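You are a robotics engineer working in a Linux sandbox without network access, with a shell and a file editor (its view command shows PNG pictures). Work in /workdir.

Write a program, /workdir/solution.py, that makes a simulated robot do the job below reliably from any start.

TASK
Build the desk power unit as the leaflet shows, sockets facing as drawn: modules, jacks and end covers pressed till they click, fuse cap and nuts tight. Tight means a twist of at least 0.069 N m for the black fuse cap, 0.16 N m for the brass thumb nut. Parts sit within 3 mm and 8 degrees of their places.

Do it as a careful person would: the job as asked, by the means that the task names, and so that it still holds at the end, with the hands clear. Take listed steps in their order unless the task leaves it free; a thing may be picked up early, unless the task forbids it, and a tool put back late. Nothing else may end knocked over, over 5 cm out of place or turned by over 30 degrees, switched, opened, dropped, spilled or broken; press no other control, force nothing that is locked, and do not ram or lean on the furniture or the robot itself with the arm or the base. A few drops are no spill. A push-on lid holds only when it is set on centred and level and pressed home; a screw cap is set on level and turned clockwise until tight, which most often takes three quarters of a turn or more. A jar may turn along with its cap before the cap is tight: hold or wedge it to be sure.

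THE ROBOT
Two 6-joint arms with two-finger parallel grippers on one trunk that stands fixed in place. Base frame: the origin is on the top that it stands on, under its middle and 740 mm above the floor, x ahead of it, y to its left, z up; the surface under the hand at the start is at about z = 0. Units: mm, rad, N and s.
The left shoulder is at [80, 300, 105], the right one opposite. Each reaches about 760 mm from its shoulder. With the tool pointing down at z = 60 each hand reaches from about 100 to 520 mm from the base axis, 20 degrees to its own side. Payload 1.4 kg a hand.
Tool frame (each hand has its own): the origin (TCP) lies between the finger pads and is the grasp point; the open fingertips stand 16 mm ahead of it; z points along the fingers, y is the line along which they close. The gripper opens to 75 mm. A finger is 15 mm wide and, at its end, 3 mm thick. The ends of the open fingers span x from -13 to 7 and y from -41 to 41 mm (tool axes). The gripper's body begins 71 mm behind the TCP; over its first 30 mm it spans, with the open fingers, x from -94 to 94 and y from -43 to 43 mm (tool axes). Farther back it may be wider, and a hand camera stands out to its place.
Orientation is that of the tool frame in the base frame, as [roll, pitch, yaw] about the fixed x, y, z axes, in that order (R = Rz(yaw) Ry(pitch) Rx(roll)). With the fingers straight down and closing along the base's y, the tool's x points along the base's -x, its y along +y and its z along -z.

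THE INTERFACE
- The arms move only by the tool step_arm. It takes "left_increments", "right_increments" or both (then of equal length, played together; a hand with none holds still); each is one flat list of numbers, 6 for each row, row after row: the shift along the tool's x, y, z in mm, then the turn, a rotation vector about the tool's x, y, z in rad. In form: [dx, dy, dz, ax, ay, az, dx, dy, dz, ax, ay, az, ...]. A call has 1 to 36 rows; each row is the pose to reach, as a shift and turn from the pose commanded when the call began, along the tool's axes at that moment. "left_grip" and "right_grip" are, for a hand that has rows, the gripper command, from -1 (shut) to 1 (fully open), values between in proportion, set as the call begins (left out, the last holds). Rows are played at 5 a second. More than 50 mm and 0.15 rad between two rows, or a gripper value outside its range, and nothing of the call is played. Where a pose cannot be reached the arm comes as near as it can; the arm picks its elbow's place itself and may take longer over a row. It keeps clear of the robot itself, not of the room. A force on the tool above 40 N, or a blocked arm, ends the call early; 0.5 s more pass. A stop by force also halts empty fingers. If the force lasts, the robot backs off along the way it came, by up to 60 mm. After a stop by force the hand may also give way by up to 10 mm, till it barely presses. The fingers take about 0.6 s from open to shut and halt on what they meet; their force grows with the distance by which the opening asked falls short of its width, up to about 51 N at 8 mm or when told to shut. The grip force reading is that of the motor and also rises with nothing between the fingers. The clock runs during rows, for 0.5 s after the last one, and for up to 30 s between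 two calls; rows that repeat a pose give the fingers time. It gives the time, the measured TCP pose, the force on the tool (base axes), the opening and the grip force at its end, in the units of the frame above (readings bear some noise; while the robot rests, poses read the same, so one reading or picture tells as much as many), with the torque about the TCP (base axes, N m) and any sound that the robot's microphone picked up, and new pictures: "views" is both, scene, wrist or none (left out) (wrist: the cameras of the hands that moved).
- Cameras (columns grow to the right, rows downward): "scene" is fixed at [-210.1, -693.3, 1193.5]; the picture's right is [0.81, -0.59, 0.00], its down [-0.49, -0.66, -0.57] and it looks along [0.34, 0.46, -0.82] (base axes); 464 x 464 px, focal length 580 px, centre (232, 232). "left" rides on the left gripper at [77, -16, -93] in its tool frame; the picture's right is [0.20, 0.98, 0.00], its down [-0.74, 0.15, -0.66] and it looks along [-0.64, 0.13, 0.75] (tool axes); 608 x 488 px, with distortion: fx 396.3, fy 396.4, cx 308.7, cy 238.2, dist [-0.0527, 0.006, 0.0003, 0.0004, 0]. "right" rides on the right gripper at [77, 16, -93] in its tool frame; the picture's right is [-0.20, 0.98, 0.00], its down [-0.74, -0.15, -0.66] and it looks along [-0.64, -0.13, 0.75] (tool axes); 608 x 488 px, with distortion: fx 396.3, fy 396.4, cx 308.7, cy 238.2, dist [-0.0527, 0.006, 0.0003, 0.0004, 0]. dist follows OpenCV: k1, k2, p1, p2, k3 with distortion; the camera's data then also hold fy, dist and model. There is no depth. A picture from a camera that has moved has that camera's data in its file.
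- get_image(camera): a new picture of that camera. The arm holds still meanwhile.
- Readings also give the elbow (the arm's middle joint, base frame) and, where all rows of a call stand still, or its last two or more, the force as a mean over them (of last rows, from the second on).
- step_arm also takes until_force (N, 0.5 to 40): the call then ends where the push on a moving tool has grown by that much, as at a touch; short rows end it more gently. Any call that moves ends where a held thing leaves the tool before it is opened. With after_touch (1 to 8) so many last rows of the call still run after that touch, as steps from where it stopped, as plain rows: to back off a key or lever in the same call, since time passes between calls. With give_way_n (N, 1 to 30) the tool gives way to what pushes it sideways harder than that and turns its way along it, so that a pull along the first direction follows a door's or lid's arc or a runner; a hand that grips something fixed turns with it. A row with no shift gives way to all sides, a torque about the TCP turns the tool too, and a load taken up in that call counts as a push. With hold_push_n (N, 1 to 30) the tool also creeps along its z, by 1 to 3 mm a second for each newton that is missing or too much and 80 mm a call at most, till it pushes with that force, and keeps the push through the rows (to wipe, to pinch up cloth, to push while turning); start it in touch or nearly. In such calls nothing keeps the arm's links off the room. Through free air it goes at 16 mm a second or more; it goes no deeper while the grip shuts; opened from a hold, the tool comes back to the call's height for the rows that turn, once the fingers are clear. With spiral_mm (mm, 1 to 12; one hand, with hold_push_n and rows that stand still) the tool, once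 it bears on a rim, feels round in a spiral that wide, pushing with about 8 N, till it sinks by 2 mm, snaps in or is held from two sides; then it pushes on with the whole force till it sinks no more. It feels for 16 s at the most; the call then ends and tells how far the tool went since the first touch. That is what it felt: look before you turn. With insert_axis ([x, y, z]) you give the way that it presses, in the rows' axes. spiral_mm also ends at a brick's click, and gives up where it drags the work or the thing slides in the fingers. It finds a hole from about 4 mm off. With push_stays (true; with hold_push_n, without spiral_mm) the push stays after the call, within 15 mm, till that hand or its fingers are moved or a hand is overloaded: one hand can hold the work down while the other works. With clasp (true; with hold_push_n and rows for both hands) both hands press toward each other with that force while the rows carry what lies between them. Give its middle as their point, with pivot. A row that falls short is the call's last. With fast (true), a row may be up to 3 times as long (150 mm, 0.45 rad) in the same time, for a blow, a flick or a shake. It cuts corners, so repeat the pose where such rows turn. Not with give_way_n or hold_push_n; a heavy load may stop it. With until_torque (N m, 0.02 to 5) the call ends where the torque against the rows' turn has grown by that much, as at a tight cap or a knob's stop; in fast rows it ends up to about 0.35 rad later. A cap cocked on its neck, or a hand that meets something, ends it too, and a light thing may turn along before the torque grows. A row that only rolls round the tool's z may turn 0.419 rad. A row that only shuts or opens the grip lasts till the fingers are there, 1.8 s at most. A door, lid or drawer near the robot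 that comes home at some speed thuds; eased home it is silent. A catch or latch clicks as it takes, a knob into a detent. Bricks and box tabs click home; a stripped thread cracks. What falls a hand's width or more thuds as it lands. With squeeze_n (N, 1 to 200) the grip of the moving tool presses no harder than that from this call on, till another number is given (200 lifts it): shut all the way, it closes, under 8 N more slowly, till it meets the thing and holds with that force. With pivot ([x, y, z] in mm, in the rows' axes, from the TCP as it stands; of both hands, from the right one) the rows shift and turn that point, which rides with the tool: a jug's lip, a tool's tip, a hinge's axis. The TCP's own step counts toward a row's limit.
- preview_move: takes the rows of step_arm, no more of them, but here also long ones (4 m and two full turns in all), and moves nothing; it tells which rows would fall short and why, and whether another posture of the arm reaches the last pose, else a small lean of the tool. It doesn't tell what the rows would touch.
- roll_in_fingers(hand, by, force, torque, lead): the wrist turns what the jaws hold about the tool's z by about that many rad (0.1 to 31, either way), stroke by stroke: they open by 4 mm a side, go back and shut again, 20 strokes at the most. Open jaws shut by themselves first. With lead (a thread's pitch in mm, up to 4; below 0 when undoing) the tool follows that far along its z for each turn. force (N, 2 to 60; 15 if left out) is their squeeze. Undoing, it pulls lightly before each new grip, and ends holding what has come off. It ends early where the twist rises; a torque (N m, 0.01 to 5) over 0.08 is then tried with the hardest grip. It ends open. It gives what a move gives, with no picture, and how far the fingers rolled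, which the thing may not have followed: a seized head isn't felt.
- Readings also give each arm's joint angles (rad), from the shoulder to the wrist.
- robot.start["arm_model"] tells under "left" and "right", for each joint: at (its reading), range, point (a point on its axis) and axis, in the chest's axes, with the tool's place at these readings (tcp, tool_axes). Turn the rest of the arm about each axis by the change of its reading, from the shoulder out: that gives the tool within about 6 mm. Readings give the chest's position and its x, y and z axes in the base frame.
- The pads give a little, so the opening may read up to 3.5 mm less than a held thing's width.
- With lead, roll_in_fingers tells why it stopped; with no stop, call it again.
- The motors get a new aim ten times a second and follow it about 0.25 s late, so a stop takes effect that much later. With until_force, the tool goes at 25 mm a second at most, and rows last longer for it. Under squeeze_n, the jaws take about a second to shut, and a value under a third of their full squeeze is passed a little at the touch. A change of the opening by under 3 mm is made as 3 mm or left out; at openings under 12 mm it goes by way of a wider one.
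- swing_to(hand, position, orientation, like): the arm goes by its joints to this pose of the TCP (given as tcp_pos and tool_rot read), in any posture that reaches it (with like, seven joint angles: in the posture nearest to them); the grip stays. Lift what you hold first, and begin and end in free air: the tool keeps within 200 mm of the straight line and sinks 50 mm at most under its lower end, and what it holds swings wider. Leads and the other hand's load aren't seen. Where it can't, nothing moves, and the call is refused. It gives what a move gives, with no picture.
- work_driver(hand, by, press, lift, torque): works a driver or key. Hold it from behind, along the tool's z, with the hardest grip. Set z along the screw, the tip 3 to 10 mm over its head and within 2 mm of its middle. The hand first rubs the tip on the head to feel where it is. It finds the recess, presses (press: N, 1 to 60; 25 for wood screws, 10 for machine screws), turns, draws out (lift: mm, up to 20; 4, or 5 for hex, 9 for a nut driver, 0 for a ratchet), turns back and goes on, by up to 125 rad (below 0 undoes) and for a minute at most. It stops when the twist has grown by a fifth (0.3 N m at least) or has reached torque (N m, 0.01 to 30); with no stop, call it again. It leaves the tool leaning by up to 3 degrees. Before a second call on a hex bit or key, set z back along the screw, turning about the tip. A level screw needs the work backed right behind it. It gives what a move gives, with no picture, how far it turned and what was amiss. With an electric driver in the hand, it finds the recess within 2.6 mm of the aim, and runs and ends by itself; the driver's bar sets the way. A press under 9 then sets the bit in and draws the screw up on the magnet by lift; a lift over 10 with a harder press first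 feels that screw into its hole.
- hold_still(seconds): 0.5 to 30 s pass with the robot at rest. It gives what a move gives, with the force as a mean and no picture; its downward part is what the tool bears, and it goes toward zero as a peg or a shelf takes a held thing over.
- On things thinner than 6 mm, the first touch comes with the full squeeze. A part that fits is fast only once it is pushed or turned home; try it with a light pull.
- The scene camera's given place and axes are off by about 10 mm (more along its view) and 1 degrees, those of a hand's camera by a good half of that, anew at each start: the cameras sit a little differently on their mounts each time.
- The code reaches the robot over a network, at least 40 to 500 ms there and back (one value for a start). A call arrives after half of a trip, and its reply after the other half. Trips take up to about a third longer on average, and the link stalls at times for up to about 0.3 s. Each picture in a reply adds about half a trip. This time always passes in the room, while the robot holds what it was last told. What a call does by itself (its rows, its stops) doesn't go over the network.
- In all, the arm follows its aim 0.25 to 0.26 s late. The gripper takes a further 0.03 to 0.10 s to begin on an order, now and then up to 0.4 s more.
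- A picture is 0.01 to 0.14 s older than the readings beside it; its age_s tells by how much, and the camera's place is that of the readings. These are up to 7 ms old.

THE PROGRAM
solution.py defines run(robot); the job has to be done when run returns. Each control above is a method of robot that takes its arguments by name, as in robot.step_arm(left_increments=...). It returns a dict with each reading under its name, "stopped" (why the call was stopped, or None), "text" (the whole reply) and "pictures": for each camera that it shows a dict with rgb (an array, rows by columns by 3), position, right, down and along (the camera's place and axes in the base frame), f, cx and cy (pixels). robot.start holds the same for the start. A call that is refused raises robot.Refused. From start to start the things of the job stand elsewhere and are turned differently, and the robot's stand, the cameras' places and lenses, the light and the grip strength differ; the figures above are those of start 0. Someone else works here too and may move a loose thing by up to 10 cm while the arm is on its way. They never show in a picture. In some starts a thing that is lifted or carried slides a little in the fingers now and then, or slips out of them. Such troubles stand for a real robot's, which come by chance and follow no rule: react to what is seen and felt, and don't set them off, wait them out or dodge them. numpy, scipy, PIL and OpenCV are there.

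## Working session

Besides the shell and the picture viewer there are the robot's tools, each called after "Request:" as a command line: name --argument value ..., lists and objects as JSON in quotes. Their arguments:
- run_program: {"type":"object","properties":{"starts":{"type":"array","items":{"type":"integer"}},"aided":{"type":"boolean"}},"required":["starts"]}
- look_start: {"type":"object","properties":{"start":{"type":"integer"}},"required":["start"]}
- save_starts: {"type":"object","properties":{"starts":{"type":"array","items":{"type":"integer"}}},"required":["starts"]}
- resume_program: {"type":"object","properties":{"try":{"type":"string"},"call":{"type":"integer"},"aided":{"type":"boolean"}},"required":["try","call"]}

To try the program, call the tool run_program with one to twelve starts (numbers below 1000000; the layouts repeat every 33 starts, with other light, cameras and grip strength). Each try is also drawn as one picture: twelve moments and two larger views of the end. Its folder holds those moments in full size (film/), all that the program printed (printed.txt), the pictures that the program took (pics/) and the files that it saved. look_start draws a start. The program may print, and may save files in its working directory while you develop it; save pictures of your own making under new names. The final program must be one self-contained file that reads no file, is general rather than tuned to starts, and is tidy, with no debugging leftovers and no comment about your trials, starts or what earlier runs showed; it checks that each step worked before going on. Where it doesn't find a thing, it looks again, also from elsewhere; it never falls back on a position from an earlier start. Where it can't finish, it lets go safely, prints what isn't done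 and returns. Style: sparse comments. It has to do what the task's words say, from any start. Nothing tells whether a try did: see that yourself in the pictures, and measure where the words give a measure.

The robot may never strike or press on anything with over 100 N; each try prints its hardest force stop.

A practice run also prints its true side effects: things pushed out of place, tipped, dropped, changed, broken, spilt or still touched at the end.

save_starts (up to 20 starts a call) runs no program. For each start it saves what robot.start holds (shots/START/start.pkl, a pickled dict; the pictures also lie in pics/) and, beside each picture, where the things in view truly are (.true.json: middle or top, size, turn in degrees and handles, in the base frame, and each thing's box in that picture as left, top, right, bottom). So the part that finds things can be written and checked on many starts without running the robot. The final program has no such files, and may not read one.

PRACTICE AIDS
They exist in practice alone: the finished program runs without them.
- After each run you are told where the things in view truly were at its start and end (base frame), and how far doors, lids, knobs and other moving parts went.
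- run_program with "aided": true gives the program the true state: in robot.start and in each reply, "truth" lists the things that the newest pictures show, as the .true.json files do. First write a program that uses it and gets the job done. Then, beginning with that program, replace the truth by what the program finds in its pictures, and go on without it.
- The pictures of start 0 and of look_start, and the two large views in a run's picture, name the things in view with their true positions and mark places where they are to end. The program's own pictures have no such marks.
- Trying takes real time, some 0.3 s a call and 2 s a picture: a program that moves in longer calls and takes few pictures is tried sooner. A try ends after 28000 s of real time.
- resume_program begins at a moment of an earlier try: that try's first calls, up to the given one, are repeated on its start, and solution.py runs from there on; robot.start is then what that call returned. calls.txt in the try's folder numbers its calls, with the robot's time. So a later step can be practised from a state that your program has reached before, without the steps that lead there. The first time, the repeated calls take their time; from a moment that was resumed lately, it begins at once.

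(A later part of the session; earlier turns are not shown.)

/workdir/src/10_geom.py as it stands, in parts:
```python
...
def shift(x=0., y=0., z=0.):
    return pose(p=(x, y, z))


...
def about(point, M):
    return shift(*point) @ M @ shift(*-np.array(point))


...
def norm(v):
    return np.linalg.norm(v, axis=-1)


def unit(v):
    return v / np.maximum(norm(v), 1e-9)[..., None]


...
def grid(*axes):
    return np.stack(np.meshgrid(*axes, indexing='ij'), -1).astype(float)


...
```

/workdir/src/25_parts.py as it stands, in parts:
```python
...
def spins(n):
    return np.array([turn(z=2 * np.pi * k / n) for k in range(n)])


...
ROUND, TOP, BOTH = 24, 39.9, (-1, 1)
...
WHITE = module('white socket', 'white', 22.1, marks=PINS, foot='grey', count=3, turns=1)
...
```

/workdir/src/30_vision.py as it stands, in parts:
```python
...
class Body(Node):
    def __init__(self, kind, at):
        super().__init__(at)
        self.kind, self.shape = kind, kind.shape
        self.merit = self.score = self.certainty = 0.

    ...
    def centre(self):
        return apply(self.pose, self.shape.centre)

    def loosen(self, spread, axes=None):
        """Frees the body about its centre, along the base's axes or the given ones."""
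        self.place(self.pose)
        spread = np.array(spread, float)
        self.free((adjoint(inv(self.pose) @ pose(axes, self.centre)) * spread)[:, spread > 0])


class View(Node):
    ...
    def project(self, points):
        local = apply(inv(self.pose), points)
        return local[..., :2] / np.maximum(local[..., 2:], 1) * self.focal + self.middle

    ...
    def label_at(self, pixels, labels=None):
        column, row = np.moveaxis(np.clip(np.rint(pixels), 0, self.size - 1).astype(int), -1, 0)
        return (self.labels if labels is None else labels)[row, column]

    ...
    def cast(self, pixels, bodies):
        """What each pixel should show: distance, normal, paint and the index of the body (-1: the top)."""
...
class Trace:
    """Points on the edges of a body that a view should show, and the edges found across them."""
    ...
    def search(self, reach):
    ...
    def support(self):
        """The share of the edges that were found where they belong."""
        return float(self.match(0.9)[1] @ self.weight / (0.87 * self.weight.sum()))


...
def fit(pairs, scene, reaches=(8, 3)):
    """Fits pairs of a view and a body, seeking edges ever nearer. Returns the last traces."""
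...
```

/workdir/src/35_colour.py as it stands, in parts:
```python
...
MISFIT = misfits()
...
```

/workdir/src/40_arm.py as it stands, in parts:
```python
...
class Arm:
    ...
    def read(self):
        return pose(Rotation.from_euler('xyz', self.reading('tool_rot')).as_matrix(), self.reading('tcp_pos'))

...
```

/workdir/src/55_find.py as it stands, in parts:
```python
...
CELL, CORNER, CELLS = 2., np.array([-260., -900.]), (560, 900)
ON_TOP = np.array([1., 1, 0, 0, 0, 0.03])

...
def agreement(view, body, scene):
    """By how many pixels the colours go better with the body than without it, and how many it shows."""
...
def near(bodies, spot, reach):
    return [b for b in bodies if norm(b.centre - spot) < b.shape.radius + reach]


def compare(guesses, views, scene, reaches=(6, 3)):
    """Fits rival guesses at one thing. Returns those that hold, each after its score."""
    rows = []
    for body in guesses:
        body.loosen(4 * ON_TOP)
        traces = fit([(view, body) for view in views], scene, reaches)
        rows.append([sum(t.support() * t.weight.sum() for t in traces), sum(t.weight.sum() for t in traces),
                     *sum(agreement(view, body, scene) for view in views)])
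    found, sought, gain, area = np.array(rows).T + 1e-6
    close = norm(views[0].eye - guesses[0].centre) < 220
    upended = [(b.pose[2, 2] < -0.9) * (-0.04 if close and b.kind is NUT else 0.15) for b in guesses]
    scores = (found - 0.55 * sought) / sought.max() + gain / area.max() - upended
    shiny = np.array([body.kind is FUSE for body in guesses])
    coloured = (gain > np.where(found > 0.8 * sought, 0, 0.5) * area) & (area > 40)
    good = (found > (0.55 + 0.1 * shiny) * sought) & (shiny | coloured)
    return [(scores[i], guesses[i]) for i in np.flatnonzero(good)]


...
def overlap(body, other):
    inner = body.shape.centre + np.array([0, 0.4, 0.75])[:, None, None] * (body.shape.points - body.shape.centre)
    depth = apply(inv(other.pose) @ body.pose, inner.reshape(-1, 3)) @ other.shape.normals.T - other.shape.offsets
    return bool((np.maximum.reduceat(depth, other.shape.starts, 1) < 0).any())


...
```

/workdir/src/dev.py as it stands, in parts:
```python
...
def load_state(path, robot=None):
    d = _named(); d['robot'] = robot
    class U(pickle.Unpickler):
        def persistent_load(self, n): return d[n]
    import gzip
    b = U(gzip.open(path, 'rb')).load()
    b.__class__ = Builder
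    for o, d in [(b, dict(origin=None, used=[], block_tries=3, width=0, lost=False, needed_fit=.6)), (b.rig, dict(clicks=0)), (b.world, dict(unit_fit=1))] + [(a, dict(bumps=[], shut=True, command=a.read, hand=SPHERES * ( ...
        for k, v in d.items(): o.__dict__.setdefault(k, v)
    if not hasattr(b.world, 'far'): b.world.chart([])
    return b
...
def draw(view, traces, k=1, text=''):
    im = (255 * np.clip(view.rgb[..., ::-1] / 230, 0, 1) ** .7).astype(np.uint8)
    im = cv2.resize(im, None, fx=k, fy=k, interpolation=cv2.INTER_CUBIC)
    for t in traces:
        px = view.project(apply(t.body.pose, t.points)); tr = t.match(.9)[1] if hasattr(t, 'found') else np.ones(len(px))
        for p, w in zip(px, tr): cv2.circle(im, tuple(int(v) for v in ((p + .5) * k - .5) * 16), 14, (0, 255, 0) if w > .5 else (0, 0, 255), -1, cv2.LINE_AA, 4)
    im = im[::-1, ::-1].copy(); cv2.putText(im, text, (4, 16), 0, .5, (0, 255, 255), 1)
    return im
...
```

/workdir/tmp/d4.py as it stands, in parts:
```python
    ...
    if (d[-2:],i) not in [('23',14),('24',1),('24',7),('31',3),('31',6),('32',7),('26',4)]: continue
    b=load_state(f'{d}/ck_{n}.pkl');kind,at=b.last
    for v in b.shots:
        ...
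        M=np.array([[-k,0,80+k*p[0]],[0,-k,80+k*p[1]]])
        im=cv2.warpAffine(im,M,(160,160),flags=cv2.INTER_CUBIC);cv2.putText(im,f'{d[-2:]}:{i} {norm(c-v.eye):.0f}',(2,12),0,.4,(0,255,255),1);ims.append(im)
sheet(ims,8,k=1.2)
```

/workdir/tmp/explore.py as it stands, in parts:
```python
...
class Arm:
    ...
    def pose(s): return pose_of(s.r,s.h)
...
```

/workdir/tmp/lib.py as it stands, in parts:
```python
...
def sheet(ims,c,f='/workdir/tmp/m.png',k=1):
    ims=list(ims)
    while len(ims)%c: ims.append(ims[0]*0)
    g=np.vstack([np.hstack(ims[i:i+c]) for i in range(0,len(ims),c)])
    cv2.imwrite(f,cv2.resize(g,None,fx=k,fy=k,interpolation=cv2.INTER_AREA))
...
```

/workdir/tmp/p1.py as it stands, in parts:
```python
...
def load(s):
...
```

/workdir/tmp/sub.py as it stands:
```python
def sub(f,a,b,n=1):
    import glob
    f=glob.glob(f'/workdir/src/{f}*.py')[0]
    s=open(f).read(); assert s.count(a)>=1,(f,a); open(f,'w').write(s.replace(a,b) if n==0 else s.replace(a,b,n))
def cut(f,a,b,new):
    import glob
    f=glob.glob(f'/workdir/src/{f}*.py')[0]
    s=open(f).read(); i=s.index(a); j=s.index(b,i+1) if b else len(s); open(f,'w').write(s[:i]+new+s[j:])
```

```bash
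cd /workdir && cp -r src bak/src_047 && cat > src/57_propped.py <<'E'
# ---------------------------------------------------------------- parts that have fallen onto other things

ANYHOW = np.array([1., 1, 1, 0.03, 0.03, 0.03])


class Tints:
    """How much better some views' colours go with a part in front of the known things than without it."""
    GRAIN = 3

    def __init__(self, shape, views, scene):
        pitch, rows = shape.radius / 4, []
        ticks = np.arange(-3.5, 4) * pitch
        for axis, sign in itertools.product(range(3), BOTH):
            eye = shape.centre + 1e4 * sign * np.eye(3)[axis]
            rays = unit(shape.centre + np.roll(grid([0], ticks, ticks).reshape(-1, 3), axis, 1) - eye)
            rows += [(eye + ray * d - shape.centre, n, p) for ray, d, n, p in zip(rays, *shape.cast(eye, rays)) if d < np.inf]
        self.points, self.normals, self.paints = (np.array(column) for column in zip(*rows))
        self.maps = []
        for view in views:
            pixels = grid(*[np.arange(1, n, self.GRAIN) for n in view.size])
            depth, _, paint, _ = (v.reshape(*pixels.shape[:2], -1) for v in view.cast(pixels.reshape(-1, 2), scene))
            self.maps.append((view, depth[..., 0], paint[..., 0]))

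    def gains(self, turns, centres):
        """The gain in each view with the part turned like this about these centres."""
        points, normals = centres[:, None] + self.points @ turns.transpose(0, 2, 1), self.normals @ turns.transpose(0, 2, 1)
        gains = []
        for view, depth, paint in self.maps:
            pixels, rays = view.project(points), view.eye - points
            at, labels = tuple(np.moveaxis(np.clip(pixels // self.GRAIN, 0, np.array(depth.shape) - 1).astype(int), -1, 0)), view.label_at(pixels)
            distance = norm(rays)
            area = np.maximum((normals * rays).sum(2), 0) * (distance < depth[at] + 2) / distance ** 3
            gains.append((area * (MISFIT[paint[at], labels] - MISFIT[self.paints, labels])).sum(1))
        return np.array(gains)


E
cd tmp && cat > d5.py <<'E'
import os;os.environ['QUIET']='1'
from lib import *
def find_propped(kind, views, w, dice=np.random.default_rng(0)):
    scene=w.bodies; shape=kind.shape; t0=time.time()
    tints=Tints(shape,views,scene); t1=time.time()
    spots=grid(np.arange(0,700,10),np.arange(-700,700,10),(15,35,55)).reshape(-1,3)
    gap=w.distance(spots,scene,shape.radius); spots=spots[(gap<shape.radius*.9)&(gap>0)]
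    g=np.concatenate([tints.gains(np.eye(3)[None],s).sum(0) for s in np.array_split(spots,20)]); spot=spots[np.argmax(g)]; t2=time.time()
    n=200;turns=Rotation.random(n,dice).as_matrix();centres=np.tile(spot,(n,1)).astype(float);best=np.full(n,-1.)
    for s in np.geomspace(1,.1,80):
        T=Rotation.from_rotvec(dice.normal(0,.3*s,(n,3))).as_matrix()@turns;C=centres+dice.normal(0,5*s,(n,3))
        G=tints.gains(T,C).sum(0);ok=G>best;turns[ok],centres[ok],best[ok]=T[ok],C[ok],G[ok]
    t3=time.time()
    top=np.argsort(-best)[:30];vs=[views[i] for i in np.argsort(-tints.gains(turns[top],centres[top]).sum(1))[:3]]
    guesses=[Body(kind,pose(turns[i],centres[i])@shift(*-shape.centre)) for i in top]
    sc=near(scene,spot,120);rows=[]
    for b in guesses:
        b.loosen(4*ANYHOW);tr=fit([(v,b) for v in vs],sc,(12,6,3));g,a=sum(agreement(v,b,sc) for v in vs)
        rows.append((support(tr),sum(t.weight.sum() for t in tr),g,a,any(overlap(b,o) for o in sc)))
    R=np.array(rows);S=(R[:,0]-.55)*R[:,1]/R[:,1].max()+R[:,2]/R[:,3].max()
    o=np.argsort(-S)
    print('   spot',spot,len(tints.points),np.diff([t0,t1,t2,t3,time.time()]).round(1))
    for i in o[:3]: print('     ',i,guesses[i].centre.round(),guesses[i].pose[2,:3],f'{S[i]:.2f}',R[i])
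    return guesses[o[0]],vs,sc
ims=[]
for d,n,i,c in pickle.load(open('d1.pkl','rb')):
    if (d[-2:],i) not in [('23',14),('24',1),('24',7),('31',3),('31',6),('32',7),('26',4),('21',1)]: continue
    b=load_state(f'{d}/ck_{n}.pkl');kind,at=b.last
    print(d[-2:],i,kind.name,c)
    g,vs,sc=find_propped(kind,b.shots,b.world)
    for v in vs[:2]:
        T=[t for t in [Trace(v,g,sc)] if len(t.edge)>3]
        for t in T:t.search(3)
        im=draw(v,T)[::-1,::-1];p=v.project(g.centre);k=norm(g.centre-v.eye)/300*1.4
        im=cv2.warpAffine(im,np.array([[-k,0,120+k*p[0]],[0,-k,120+k*p[1]]]),(240,240));cv2.putText(im,f'{d[-2:]}:{i}',(2,12),0,.4,(0,255,255),1);ims.append(im)
sheet(ims,6)
E
python3 d5.py
```

```text
21 1 fuse module [ 94. 172.  11.]
   spot [ 240. -130.   15.] 108 [0.7 0.3 1.1 1.2]
      0 [ 258. -122.   36.] [1.   0.01 0.09] 0.46 [ 0.79 12.91 43.66 44.71  1.  ]
      5 [ 259. -137.   26.] [-0.98 -0.15 -0.15] 0.21 [ 0.66 14.66 19.45 26.33  1.  ]
      3 [ 259. -149.   27.] [-0.52 -0.77  0.37] 0.11 [ 0.54 12.01 18.91 28.37  1.  ]
23 14 fuse cap [295. 272.  56.]
   spot [480. 480.  15.] 176 [0.7 0.1 1.7 0.5]
      0 [469. 458.  35.] [0.62 0.38 0.69] 1.00 [   0.56   18.17 1014.05 1014.05    0.  ]
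      7 [472. 476.  28.] [0.7  0.37 0.61] 0.90 [  0.55  16.64 914.33 914.33   0.  ]
      18 [478. 465.  22.] [ 0.99 -0.17 -0.04] 0.88 [  0.57  17.45 884.18 884.18   0.  ]
24 1 fuse module [341. 128.  18.]
   spot [340. 130.  15.] 108 [0.7 0.3 1.1 2.7]
      16 [339. 130.  18.] [ 0.9   0.   -0.43] 1.19 [    0.83   171.53 14477.19 14686.74     0.  ]
      11 [339. 130.  18.] [-0.9   0.   -0.43] 1.19 [    0.84   167.64 14479.83 14678.75     0.  ]
      2 [339. 130.  18.] [-0.9   0.   -0.43] 1.19 [    0.83   167.38 14502.16 14696.32     0.  ]
24 7 data module [ 334. -169.   33.]
   spot [ 330. -180.   15.] 84 [0.5 0.4 0.8 3.2]
      28 [ 329. -169.   27.] [-0.41  0.8  -0.45] 0.52 [    0.44   179.17 16918.59 29344.27     0.  ]
      10 [ 330. -169.   23.] [-0.24  0.84 -0.48] 0.50 [    0.45   189.31 16237.4  28981.49     0.  ]
      12 [ 332. -169.   27.] [ 0.24 -0.93 -0.29] 0.49 [    0.44   218.85 16594.07 27348.61     0.  ]
26 4 white socket [338. 236.  31.]
   spot [340. 240.  35.] 96 [0.6 0.3 0.9 3.1]
      15 [337. 237.  32.] [0.27 0.95 0.16] 0.73 [    0.51   159.81 14530.86 17526.57     0.  ]
      4 [339. 238.  20.] [-0.28  0.71  0.65] 0.71 [    0.42   185.01 15786.88 18655.44     1.  ]
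      12 [339. 239.  38.] [-0.06  0.98  0.2 ] 0.70 [    0.45   155.9  14692.24 17525.74     0.  ]
31 3 white socket [334. 137.  34.]
   spot [340. 140.  15.] 96 [0.8 0.3 0.9 2.3]
      19 [334. 137.  32.] [ 0.74 -0.06  0.67] 0.79 [    0.47   184.21 17967.08 20196.01     0.  ]
      2 [335. 135.  32.] [0.5  0.03 0.86] 0.71 [    0.43   185.31 16869.44 19047.18     0.  ]
      9 [336. 138.  28.] [0.01 0.57 0.82] 0.67 [    0.37   177.63 17178.33 19269.5      0.  ]
31 6 charger module [384. 137.  20.]
   spot [330. 140.  35.] 112 [0.7 0.3 1.1 2.7]
      1 [343. 137.  54.] [-0.76  0.02 -0.65] 0.76 [    0.67   220.22 12671.76 18873.01     0.  ]
      8 [343. 137.  54.] [ 0.76 -0.   -0.65] 0.76 [    0.67   205.6  12716.28 18844.78     0.  ]
      7 [343. 137.  54.] [ 0.76 -0.01 -0.65] 0.76 [    0.68   202.56 12645.24 18866.63     0.  ]
32 7 data module [275. -54.  48.]
   spot [ 550. -110.   35.] 84 [0.7 0.4 0.8 1.5]
      28 [543. -90.  24.] [ 0.    0.22 -0.98] 0.22 [    0.51   151.18  3977.75 14879.16     0.  ]
      23 [547. -91.  27.] [ 0.16  0.84 -0.53] 0.22 [    0.53   133.2   3725.86 12168.9      0.  ]
      1 [531. -94.  43.] [0.02 0.99 0.1 ] 0.22 [    0.4    145.66  4879.81 15603.92     0.  ]
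```

View /workdir/tmp/m.png

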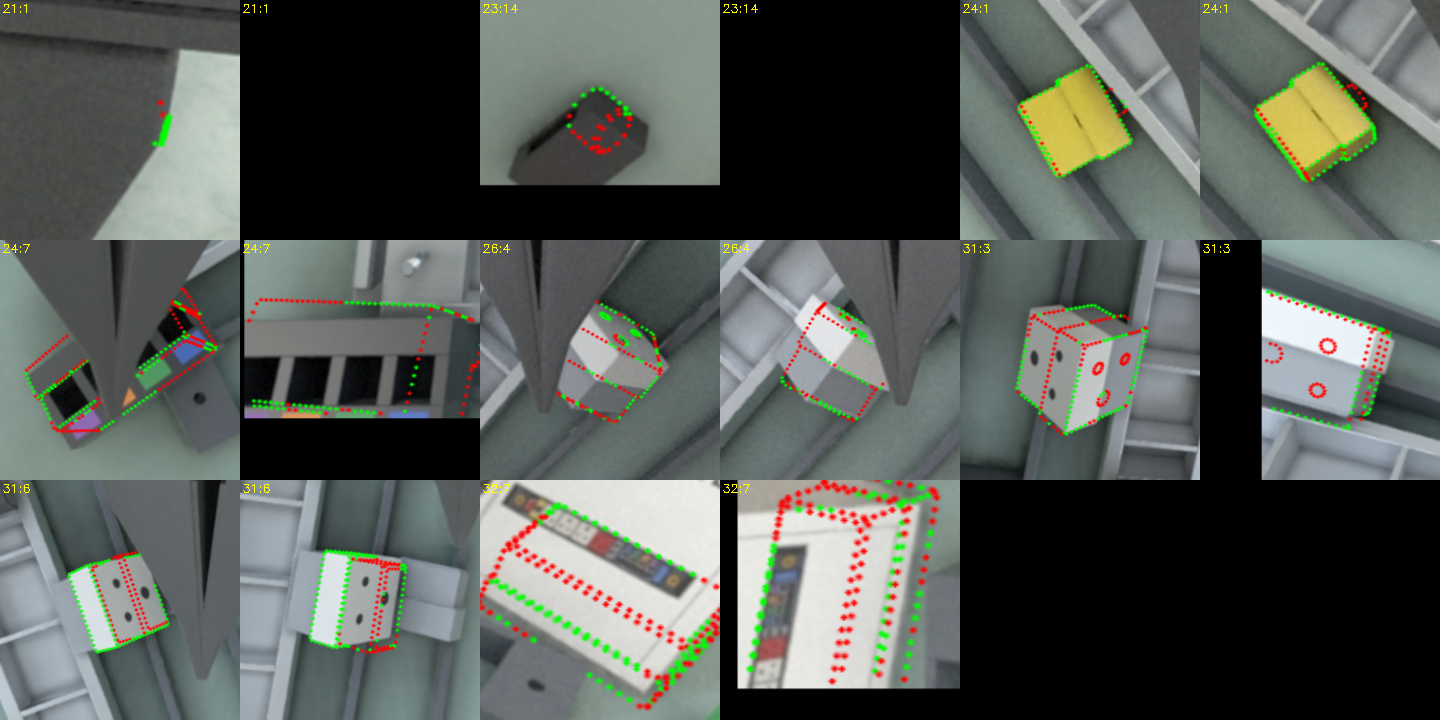

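```bash
cd /workdir/tmp && python3 - <<'E'
s=open('d5.py').read()
a=s.index('def find_propped');b=s.index('ims=[]')
s=s[:a]+'''N,IT,R1=int(sys.argv[1]),int(sys.argv[2]),eval(sys.argv[3])
def judge(guesses,vs,sc,reaches):
    rows=[]
    for b in guesses:
        b.loosen(4*ANYHOW);tr=fit([(v,b) for v in vs],sc,reaches);g,a=sum(agreement(v,b,sc) for v in vs)
        rows.append((support(tr),sum(t.weight.sum() for t in tr),g,a,any(overlap(b,o) for o in sc)))
    R=np.array(rows);S=(R[:,0]-.55)*R[:,1]/R[:,1].max()+R[:,2]/R[:,3].max()
    return S,R
def find_propped(kind, views, w, lead, dice=np.random.default_rng(0)):
    scene=w.bodies; shape=kind.shape; t0=time.time()
    tints=Tints(shape,views,scene); t1=time.time()
    spots=lead*(1,1,0)+grid(np.arange(-120,121,8),np.arange(-120,121,8),(15,35,55)).reshape(-1,3)
    gap=w.distance(spots,scene,shape.radius); spots=spots[(gap<shape.radius*.9)&(gap>0)]
    g=tints.gains(np.eye(3)[None],spots).sum(0); spot=spots[np.argmax(g)]; t2=time.time()
    n=N;turns=Rotation.random(n,dice).as_matrix();centres=np.tile(spot,(n,1)).astype(float);best=np.full(n,-1.)
    for s in np.geomspace(1,.2,IT):
        T=Rotation.from_rotvec(dice.normal(0,.15*s,(n,3))).as_matrix()@turns;C=centres+dice.normal(0,6*s,(n,3))
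        G=tints.gains(T,C).sum(0);ok=G>best;turns[ok],centres[ok],best[ok]=T[ok],C[ok],G[ok]
    t3=time.time()
    top=np.argsort(-best)[:n//3];vs=[views[i] for i in np.argsort(-tints.gains(turns[top],centres[top]).sum(1))[:3]]
    guesses=[Body(kind,pose(turns[i],centres[i])@shift(*-shape.centre)) for i in top]
    sc=near(scene,spot,120)
    S,R=judge(guesses,vs[:2],sc,R1);o=np.argsort(-S)[:6];print('   first',o,S[o])
    flips=Rotation.create_group('O').as_matrix();half=shape.high-shape.centre
    flips=[about(shape.centre,pose(f)) for f in flips if np.abs(np.abs(f@half)-half).max()<3]
    guesses=[Body(kind,guesses[i].pose@f) for i in o[:4] for f in flips]
    S,R=judge(guesses,vs,sc,(12,6,3));o=np.argsort(-S)
    print('   spot',spot,len(flips),np.diff([t0,t1,t2,t3,time.time()]).round(1))
    for i in o[:2]: print('     ',i,guesses[i].centre.round(),guesses[i].pose[2,:3],f'{S[i]:.2f}',R[i])
    return guesses[o[0]],vs,sc
'''+s[b:]
s=s.replace("b.shots,b.world)","b.shots,b.world,at[:3,3])").replace("kind.name,c)","kind.name,c,at[:3,3].round())").replace(",('21',1)","")
open('d5.py','w').write(s)
E
python3 d5.py 600 40 '(20,10,4)'
```

```text
23 14 fuse cap [295. 272.  56.] [286. 289.  89.]
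   first [118  41 111 173 162  40] [0.78 0.75 0.74 0.74 0.74 0.74]
   spot [293.63 273.24  55.  ] 24 [0.6 0.1 2.5 6.3]
      27 [293. 274.  53.] [0.46 0.47 0.75] 0.76 [   0.85   31.34  915.58 1370.18    1.  ]
      39 [293. 274.  53.] [-0.47  0.46  0.75] 0.76 [   0.85   31.34  915.58 1370.18    1.  ]
24 1 fuse module [341. 128.  18.] [284. 189.  82.]
   first [160  70  18  25   4  31] [1.13 1.13 1.13 1.13 1.13 1.13]
   spot [331.58 133.22  35.  ] 8 [ 0.7  0.1  1.5 15.2]
      2 [339. 130.  18.] [-0.9   0.   -0.43] 1.18 [    0.83   167.62 14490.72 14689.81     0.  ]
      3 [339. 130.  18.] [ 0.9  -0.   -0.43] 1.18 [    0.83   167.62 14490.72 14689.81     0.  ]
24 7 data module [ 334. -169.   33.] [ 321. -152.   88.]
   first [61 36 65 52  0 16] [0.78 0.51 0.5  0.49 0.49 0.48]
   spot [ 328.72 -184.04   35.  ] 8 [ 0.5  0.1  1.2 18.5]
      24 [ 333. -167.   33.] [-0.2   0.32  0.93] 0.94 [    0.79   418.61 20471.24 28460.59     0.  ]
      11 [ 333. -167.   33.] [-0.2   0.32  0.93] 0.94 [    0.79   418.56 20468.84 28457.35     0.  ]
26 4 white socket [338. 236.  31.] [285. 171.  87.]
   first [113 164  85 105 165 190] [1.04 1.03 1.03 1.02 0.93 0.87]
   spot [340.7 235.1  35. ] 24 [ 0.6  0.1  1.4 25.1]
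      26 [336. 237.  31.] [ 0.57 -0.82  0.11] 1.16 [    0.9    188.59 16222.11 18853.03     0.  ]
      87 [336. 237.  31.] [ 0.57 -0.82  0.11] 1.15 [    0.9    188.14 16206.   18837.01     0.  ]
31 3 white socket [334. 137.  34.] [283. 114.  88.]
   first [  8 194 112 149  52 173] [1.06 0.97 0.97 0.97 0.97 0.97]
   spot [331.44 138.45  35.  ] 24 [ 0.8  0.1  1.4 21. ]
      63 [333. 137.  33.] [ 0.02 -0.77  0.63] 1.14 [    0.94   175.25 15967.3  18444.99     0.  ]
      87 [333. 137.  33.] [ 0.02 -0.77  0.63] 1.14 [    0.94   175.25 15967.33 18445.02     0.  ]
31 6 charger module [384. 137.  20.] [344.  93.  93.]
   first [100  66  33  47 179 187] [0.76 0.75 0.75 0.75 0.74 0.72]
   spot [328.44 140.87  35.  ] 8 [ 0.8  0.1  1.7 15.4]
      10 [343. 137.  54.] [-0.76  0.01 -0.65] 0.78 [    0.67   205.8  12639.01 18857.17     0.  ]
      11 [343. 137.  54.] [ 0.76 -0.01 -0.65] 0.78 [    0.67   205.8  12639.01 18857.17     0.  ]
32 7 data module [275. -54.  48.] [282. -63.  83.]
   first [92 87 21 42 69 22] [0.67 0.67 0.67 0.65 0.65 0.64]
   spot [281.7  -70.96  15.  ] 8 [ 0.7  0.1  1.2 23.6]
      21 [275. -53.  44.] [ 0.09  0.89 -0.44] 0.78 [    0.53   205.61 30453.13 38391.72     1.  ]
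      22 [275. -53.  44.] [-0.09 -0.89 -0.44] 0.78 [    0.53   205.61 30453.13 38391.72     1.  ]
```

View /workdir/tmp/m.png

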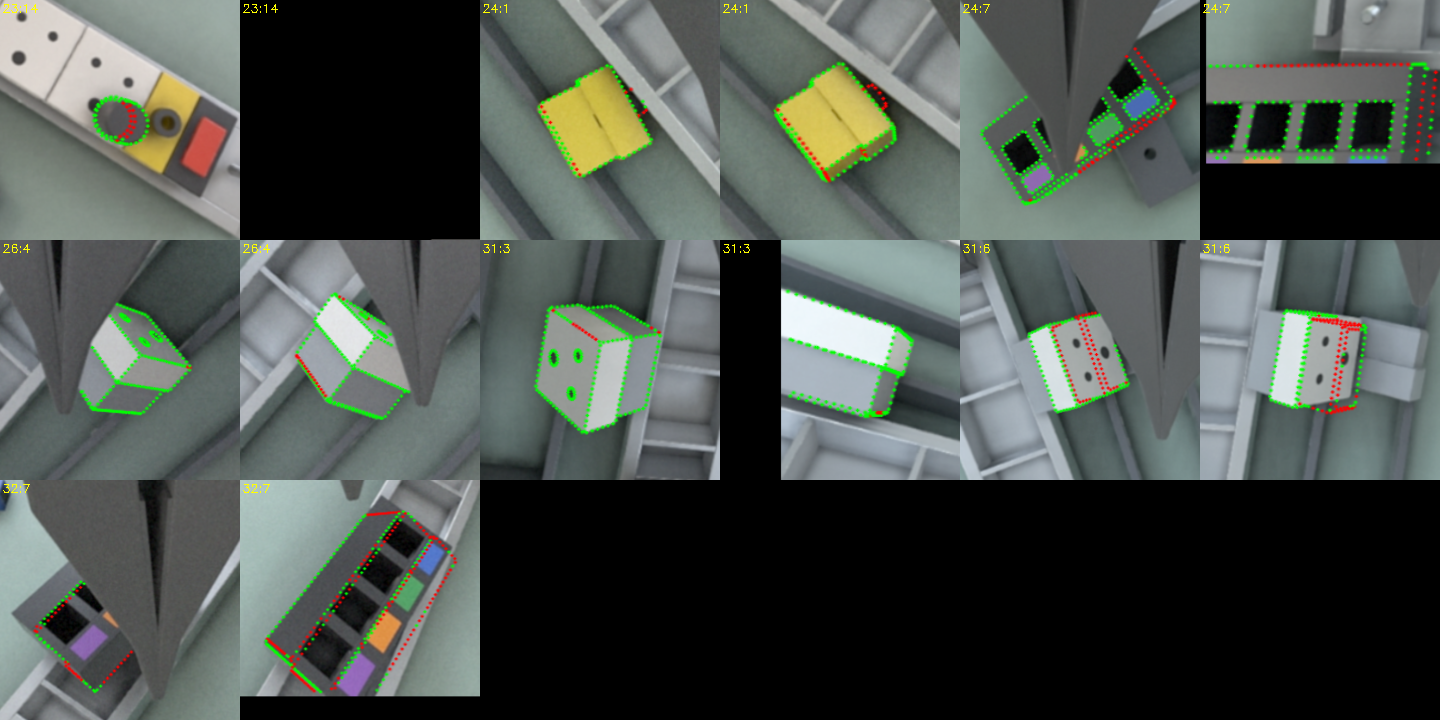

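```bash
cd /workdir && cat > src/57_propped.py <<'E'
# ---------------------------------------------------------------- parts that have fallen onto other things

CUBE_TURNS = Rotation.create_group('O').as_matrix()
SURROUNDS = grid(np.arange(-136, 137, 8), np.arange(-136, 137, 8), (15, 35, 55)).reshape(-1, 3)


class Colouring:
    """By how much the colours of some views go better with a part in front of the known things than without it."""
    GRAIN = 3

    def __init__(self, shape, views, scene):
        ticks, skin, self.maps = np.arange(-3.5, 4) * shape.radius / 4, [], []
        for axis, sign in itertools.product(range(3), BOTH):
            eye = 1e4 * sign * np.eye(3)[axis]
            rays = unit(np.roll(grid([0], ticks, ticks).reshape(-1, 3), axis, 1) - eye)
            skin += [(eye + ray * d, n, p) for ray, d, n, p in zip(rays, *shape.cast(shape.centre + eye, rays)) if d < np.inf]
        self.points, self.normals, self.paints = (np.array(column) for column in zip(*skin))
        for view in views:
            pixels = grid(*[np.arange(1, n + 1, self.GRAIN) for n in view.size])
            depths, _, paints, _ = view.cast(pixels.reshape(-1, 2), scene)
            self.maps.append((view, depths.reshape(pixels.shape[:2]), paints.reshape(pixels.shape[:2])))

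    def gains(self, turns, centres):
        """The gain in each view, for many attitudes and centres of the part. A part in plain view gains about 1."""
        points, normals = centres[:, None] + self.points @ turns.transpose(0, 2, 1), self.normals @ turns.transpose(0, 2, 1)
        gains = []
        for view, depths, paints in self.maps:
            pixels, rays = view.project(points), view.eye - points
            at, labels = tuple(np.int32(pixels.clip(0, view.size - 1) / self.GRAIN).transpose(2, 0, 1)), view.label_at(pixels)
            areas = np.maximum((normals * rays).sum(2), 0) * (norm(rays) < depths[at] + 2) * 500 ** 2 / norm(rays) ** 3
            gains.append((areas * (MISFIT[paints[at], labels] - MISFIT[self.paints, labels])).mean(1))
        return np.array(gains)


def scatter(kind, colouring, spot, dice, count=600):
    """Attitudes and centres round a spot, each shaken towards where the colours suit it; the better third of them."""
    def tilts(spread):
        return Rotation.from_rotvec(dice.normal(size=(count, 3)) * spread).as_matrix()

    turns = tilts(dice.uniform(0, 0.5, (count, 1))) @ (dice.choice(spins(48), count) @ dice.choice(kind.rests, count))[:, :3, :3]
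    centres, best = np.tile(spot, (count, 1)), np.full(count, -np.inf)
    for size in np.geomspace(1, 0.2, 40):
        tried = tilts(size * np.array([0.04, 0.04, 0.2])) @ turns, centres + dice.normal(0, 6 * size, (count, 3))
        gains = colouring.gains(*tried).sum(0)
        better = gains > best
        turns[better], centres[better], best[better] = tried[0][better], tried[1][better], gains[better]
    chosen = np.argsort(-best)[:count // 3]
    return turns[chosen], centres[chosen]


def find_propped(kind, views, spots, bodies, dice):
    """Seeks a part in any attitude at these spots: first by its colours, then by its edges."""
    def best(poses, shown, reaches):
        rivals = compare([Body(kind, at, propped=True) for at in poses], shown, scene, reaches)
        rivals = [(score - 0.15 * any(overlap(body, other) for other in scene), body) for score, body in rivals]
        return sorted(rivals, key=lambda pair: -pair[0])[:4]

    shape, half = kind.shape, kind.shape.high - kind.shape.centre
    colouring = Colouring(shape, views, bodies)
    gains = colouring.gains(np.eye(3)[None], spots).sum(0)
    if gains.max(initial=0) < 0.1:
        return []
    spot = spots[np.argmax(gains)]
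    turns, centres = scatter(kind, colouring, spot, dice)
    views, scene = [views[i] for i in np.argsort(-colouring.gains(turns, centres).sum(1))[:3]], near(bodies, spot, 120)
    rough = best([pose(R, centre) @ shift(*-shape.centre) for R, centre in zip(turns, centres)], views[:2], (20, 10, 4))
    flips = [about(shape.centre, pose(R)) for R in CUBE_TURNS if np.abs(np.abs(R @ half) - half).max() < 3]
    for score, body in best([body.pose @ flip for _, body in rough for flip in flips], views, (12, 6, 3)) if rough else ():
        if support(fit([(view, body) for view in views], scene, (3,))) > 0.75:
            body.merit, body.score = 0.5, score
            return [body]
    return []


E
cd tmp && python3 - <<'E'
from sub import *
sub('30',"""    def __init__(self, kind, at):
        super().__init__(at)
        self.kind, self.shape = kind, kind.shape
""","""    def __init__(self, kind, at, propped=False):
        super().__init__(at)
        self.kind, self.shape, self.propped = kind, kind.shape, propped
""")
sub('55',"ON_TOP = np.array([1., 1, 0, 0, 0, 0.03])","ON_TOP, ANYHOW = np.array([1., 1, 0, 0, 0, 0.03]), np.array([1., 1, 1, 0.03, 0.03, 0.03])")
sub('55',"body.loosen(4 * ON_TOP)","body.loosen(4 * (ANYHOW if body.propped else ON_TOP))")
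s=open('../src/dev.py').read().replace("dict(certainty=0, score=0)","dict(certainty=0, score=0, propped=False)").replace("dict(unit_fit=1)","dict(unit_fit=1, lead=np.zeros(3))").replace("needed_fit=.6)","needed_fit=.6, written_off=0)");open('../src/dev.py','w').write(s)
s=open('d5.py').read()
a=s.index('N,IT');b=s.index('ims=[]')
s=s[:a]+s[b:]
s=s.replace("    g,vs,sc=find_propped(kind,b.shots,b.world,at[:3,3])\n","""    w=b.world;sc=w.bodies;spots=at[:3,3]*(1,1,0)+SURROUNDS;spots=spots[np.abs(w.distance(spots,sc,kind.shape.radius)+2)<kind.shape.radius];t0=time.time()
    if i==6: w.loose+=find_propped(WHITE,b.shots,spots,sc,np.random.default_rng(0));sc=w.bodies
    print('  gain',Colouring(kind.shape,b.shots,sc).gains(np.eye(3)[None],spots).sum(0).max().round(2))
    r=find_propped(kind,b.shots,spots,sc,np.random.default_rng(int(sys.argv[1])))
    if not r: print('   none');continue
    g=r[0];vs=sorted(b.shots,key=lambda v:norm(v.eye-g.centre)+1e3*(v.label_at(v.project(g.centre))==0));print('  ',g.centre.round(),g.pose[2,:3],round(g.score,2),round(time.time()-t0))
""")
open('d5.py','w').write(s)
E
(python3 d5.py 1 > o1.txt; ) & (sleep 8; python3 d5.py 2 > o2.txt); wait; paste o1.txt o2.txt | column -t -s $'\t'
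```

```text
bash: column: command not found
```

View /workdir/tmp/m.png

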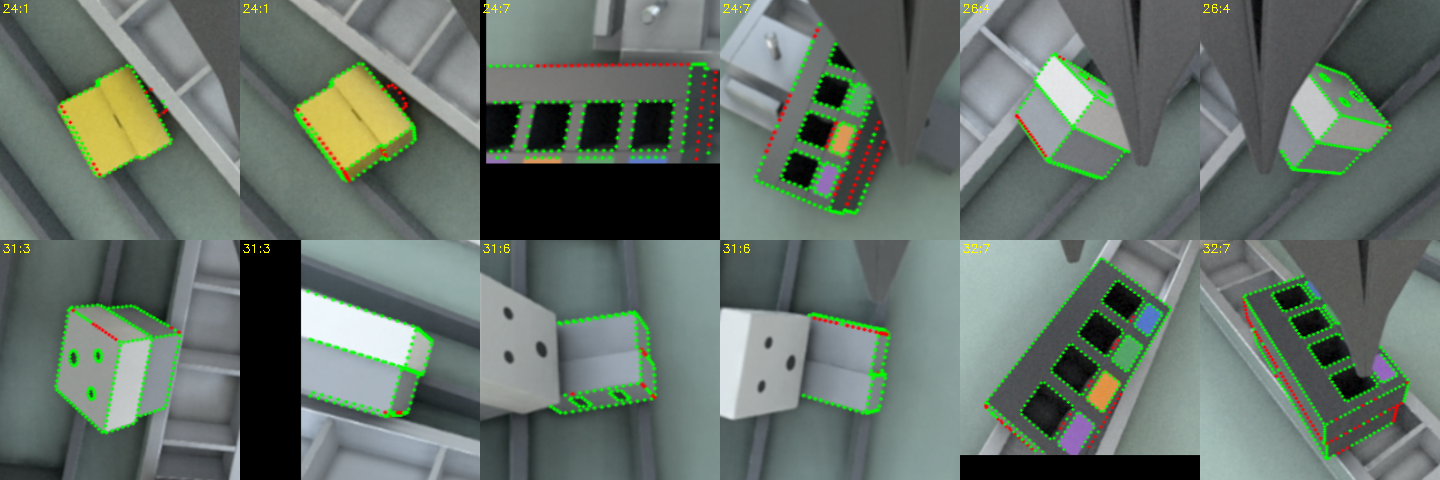

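```bash
cd /workdir/tmp && paste o1.txt o2.txt | cut -c1-170; cmp ../solution.py ../bak/solution_046.py && echo solution is 046; grep -n "SPARE\|^OPEN\|^TIP" ../src/40_arm.py ../src/10_geom.py | head
```

```text
23 14 fuse cap [295. 272.  56.] [286. 289.  89.]	23 14 fuse cap [295. 272.  56.] [286. 289.  89.]
  gain 0.08	  gain 0.08
   none	   none
24 1 fuse module [341. 128.  18.] [284. 189.  82.]	24 1 fuse module [341. 128.  18.] [284. 189.  82.]
  gain 1.97	  gain 1.97
   [339. 130.  18.] [ 0.9   0.   -0.43] 1.18 19	   [339. 130.  18.] [ 0.9   0.   -0.43] 1.18 19
24 7 data module [ 334. -169.   33.] [ 321. -152.   88.]	24 7 data module [ 334. -169.   33.] [ 321. -152.   88.]
  gain 0.32	  gain 0.32
   [ 333. -167.   33.] [-0.2   0.32  0.93] 0.95 21	   [ 333. -167.   33.] [-0.2   0.32  0.93] 0.95 22
26 4 white socket [338. 236.  31.] [285. 171.  87.]	26 4 white socket [338. 236.  31.] [285. 171.  87.]
  gain 1.86	  gain 1.86
   none	   [336. 237.  31.] [ 0.57 -0.82  0.11] 1.16 27
31 3 white socket [334. 137.  34.] [283. 114.  88.]	31 3 white socket [334. 137.  34.] [283. 114.  88.]
  gain 1.42	  gain 1.42
   [333. 137.  33.] [ 0.02 -0.78  0.63] 1.14 25	   [333. 137.  33.] [ 0.02 -0.78  0.63] 1.13 24
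31 6 charger module [384. 137.  20.] [344.  93.  93.]	31 6 charger module [384. 137.  20.] [344.  93.  93.]
  gain 0.79	  gain 0.79
   [382. 138.  19.] [ 0.87 -0.5   0.04] 1.02 47	   [382. 138.  19.] [-0.87  0.5   0.04] 1.03 45
32 7 data module [275. -54.  48.] [282. -63.  83.]	32 7 data module [275. -54.  48.] [282. -63.  83.]
  gain 0.19	  gain 0.19
   none	   [274. -54.  48.] [0. 0. 1.] 1.21 27
solution is 046
../src/40_arm.py:8:OPEN, TIP, SPARE, FOOT = 75., 15., 6., (40, 101, 53)
../src/40_arm.py:17:                 for x in np.linspace(back, 7, int((22 - back) / 11)) for y in (0, thick + SPARE)]
```

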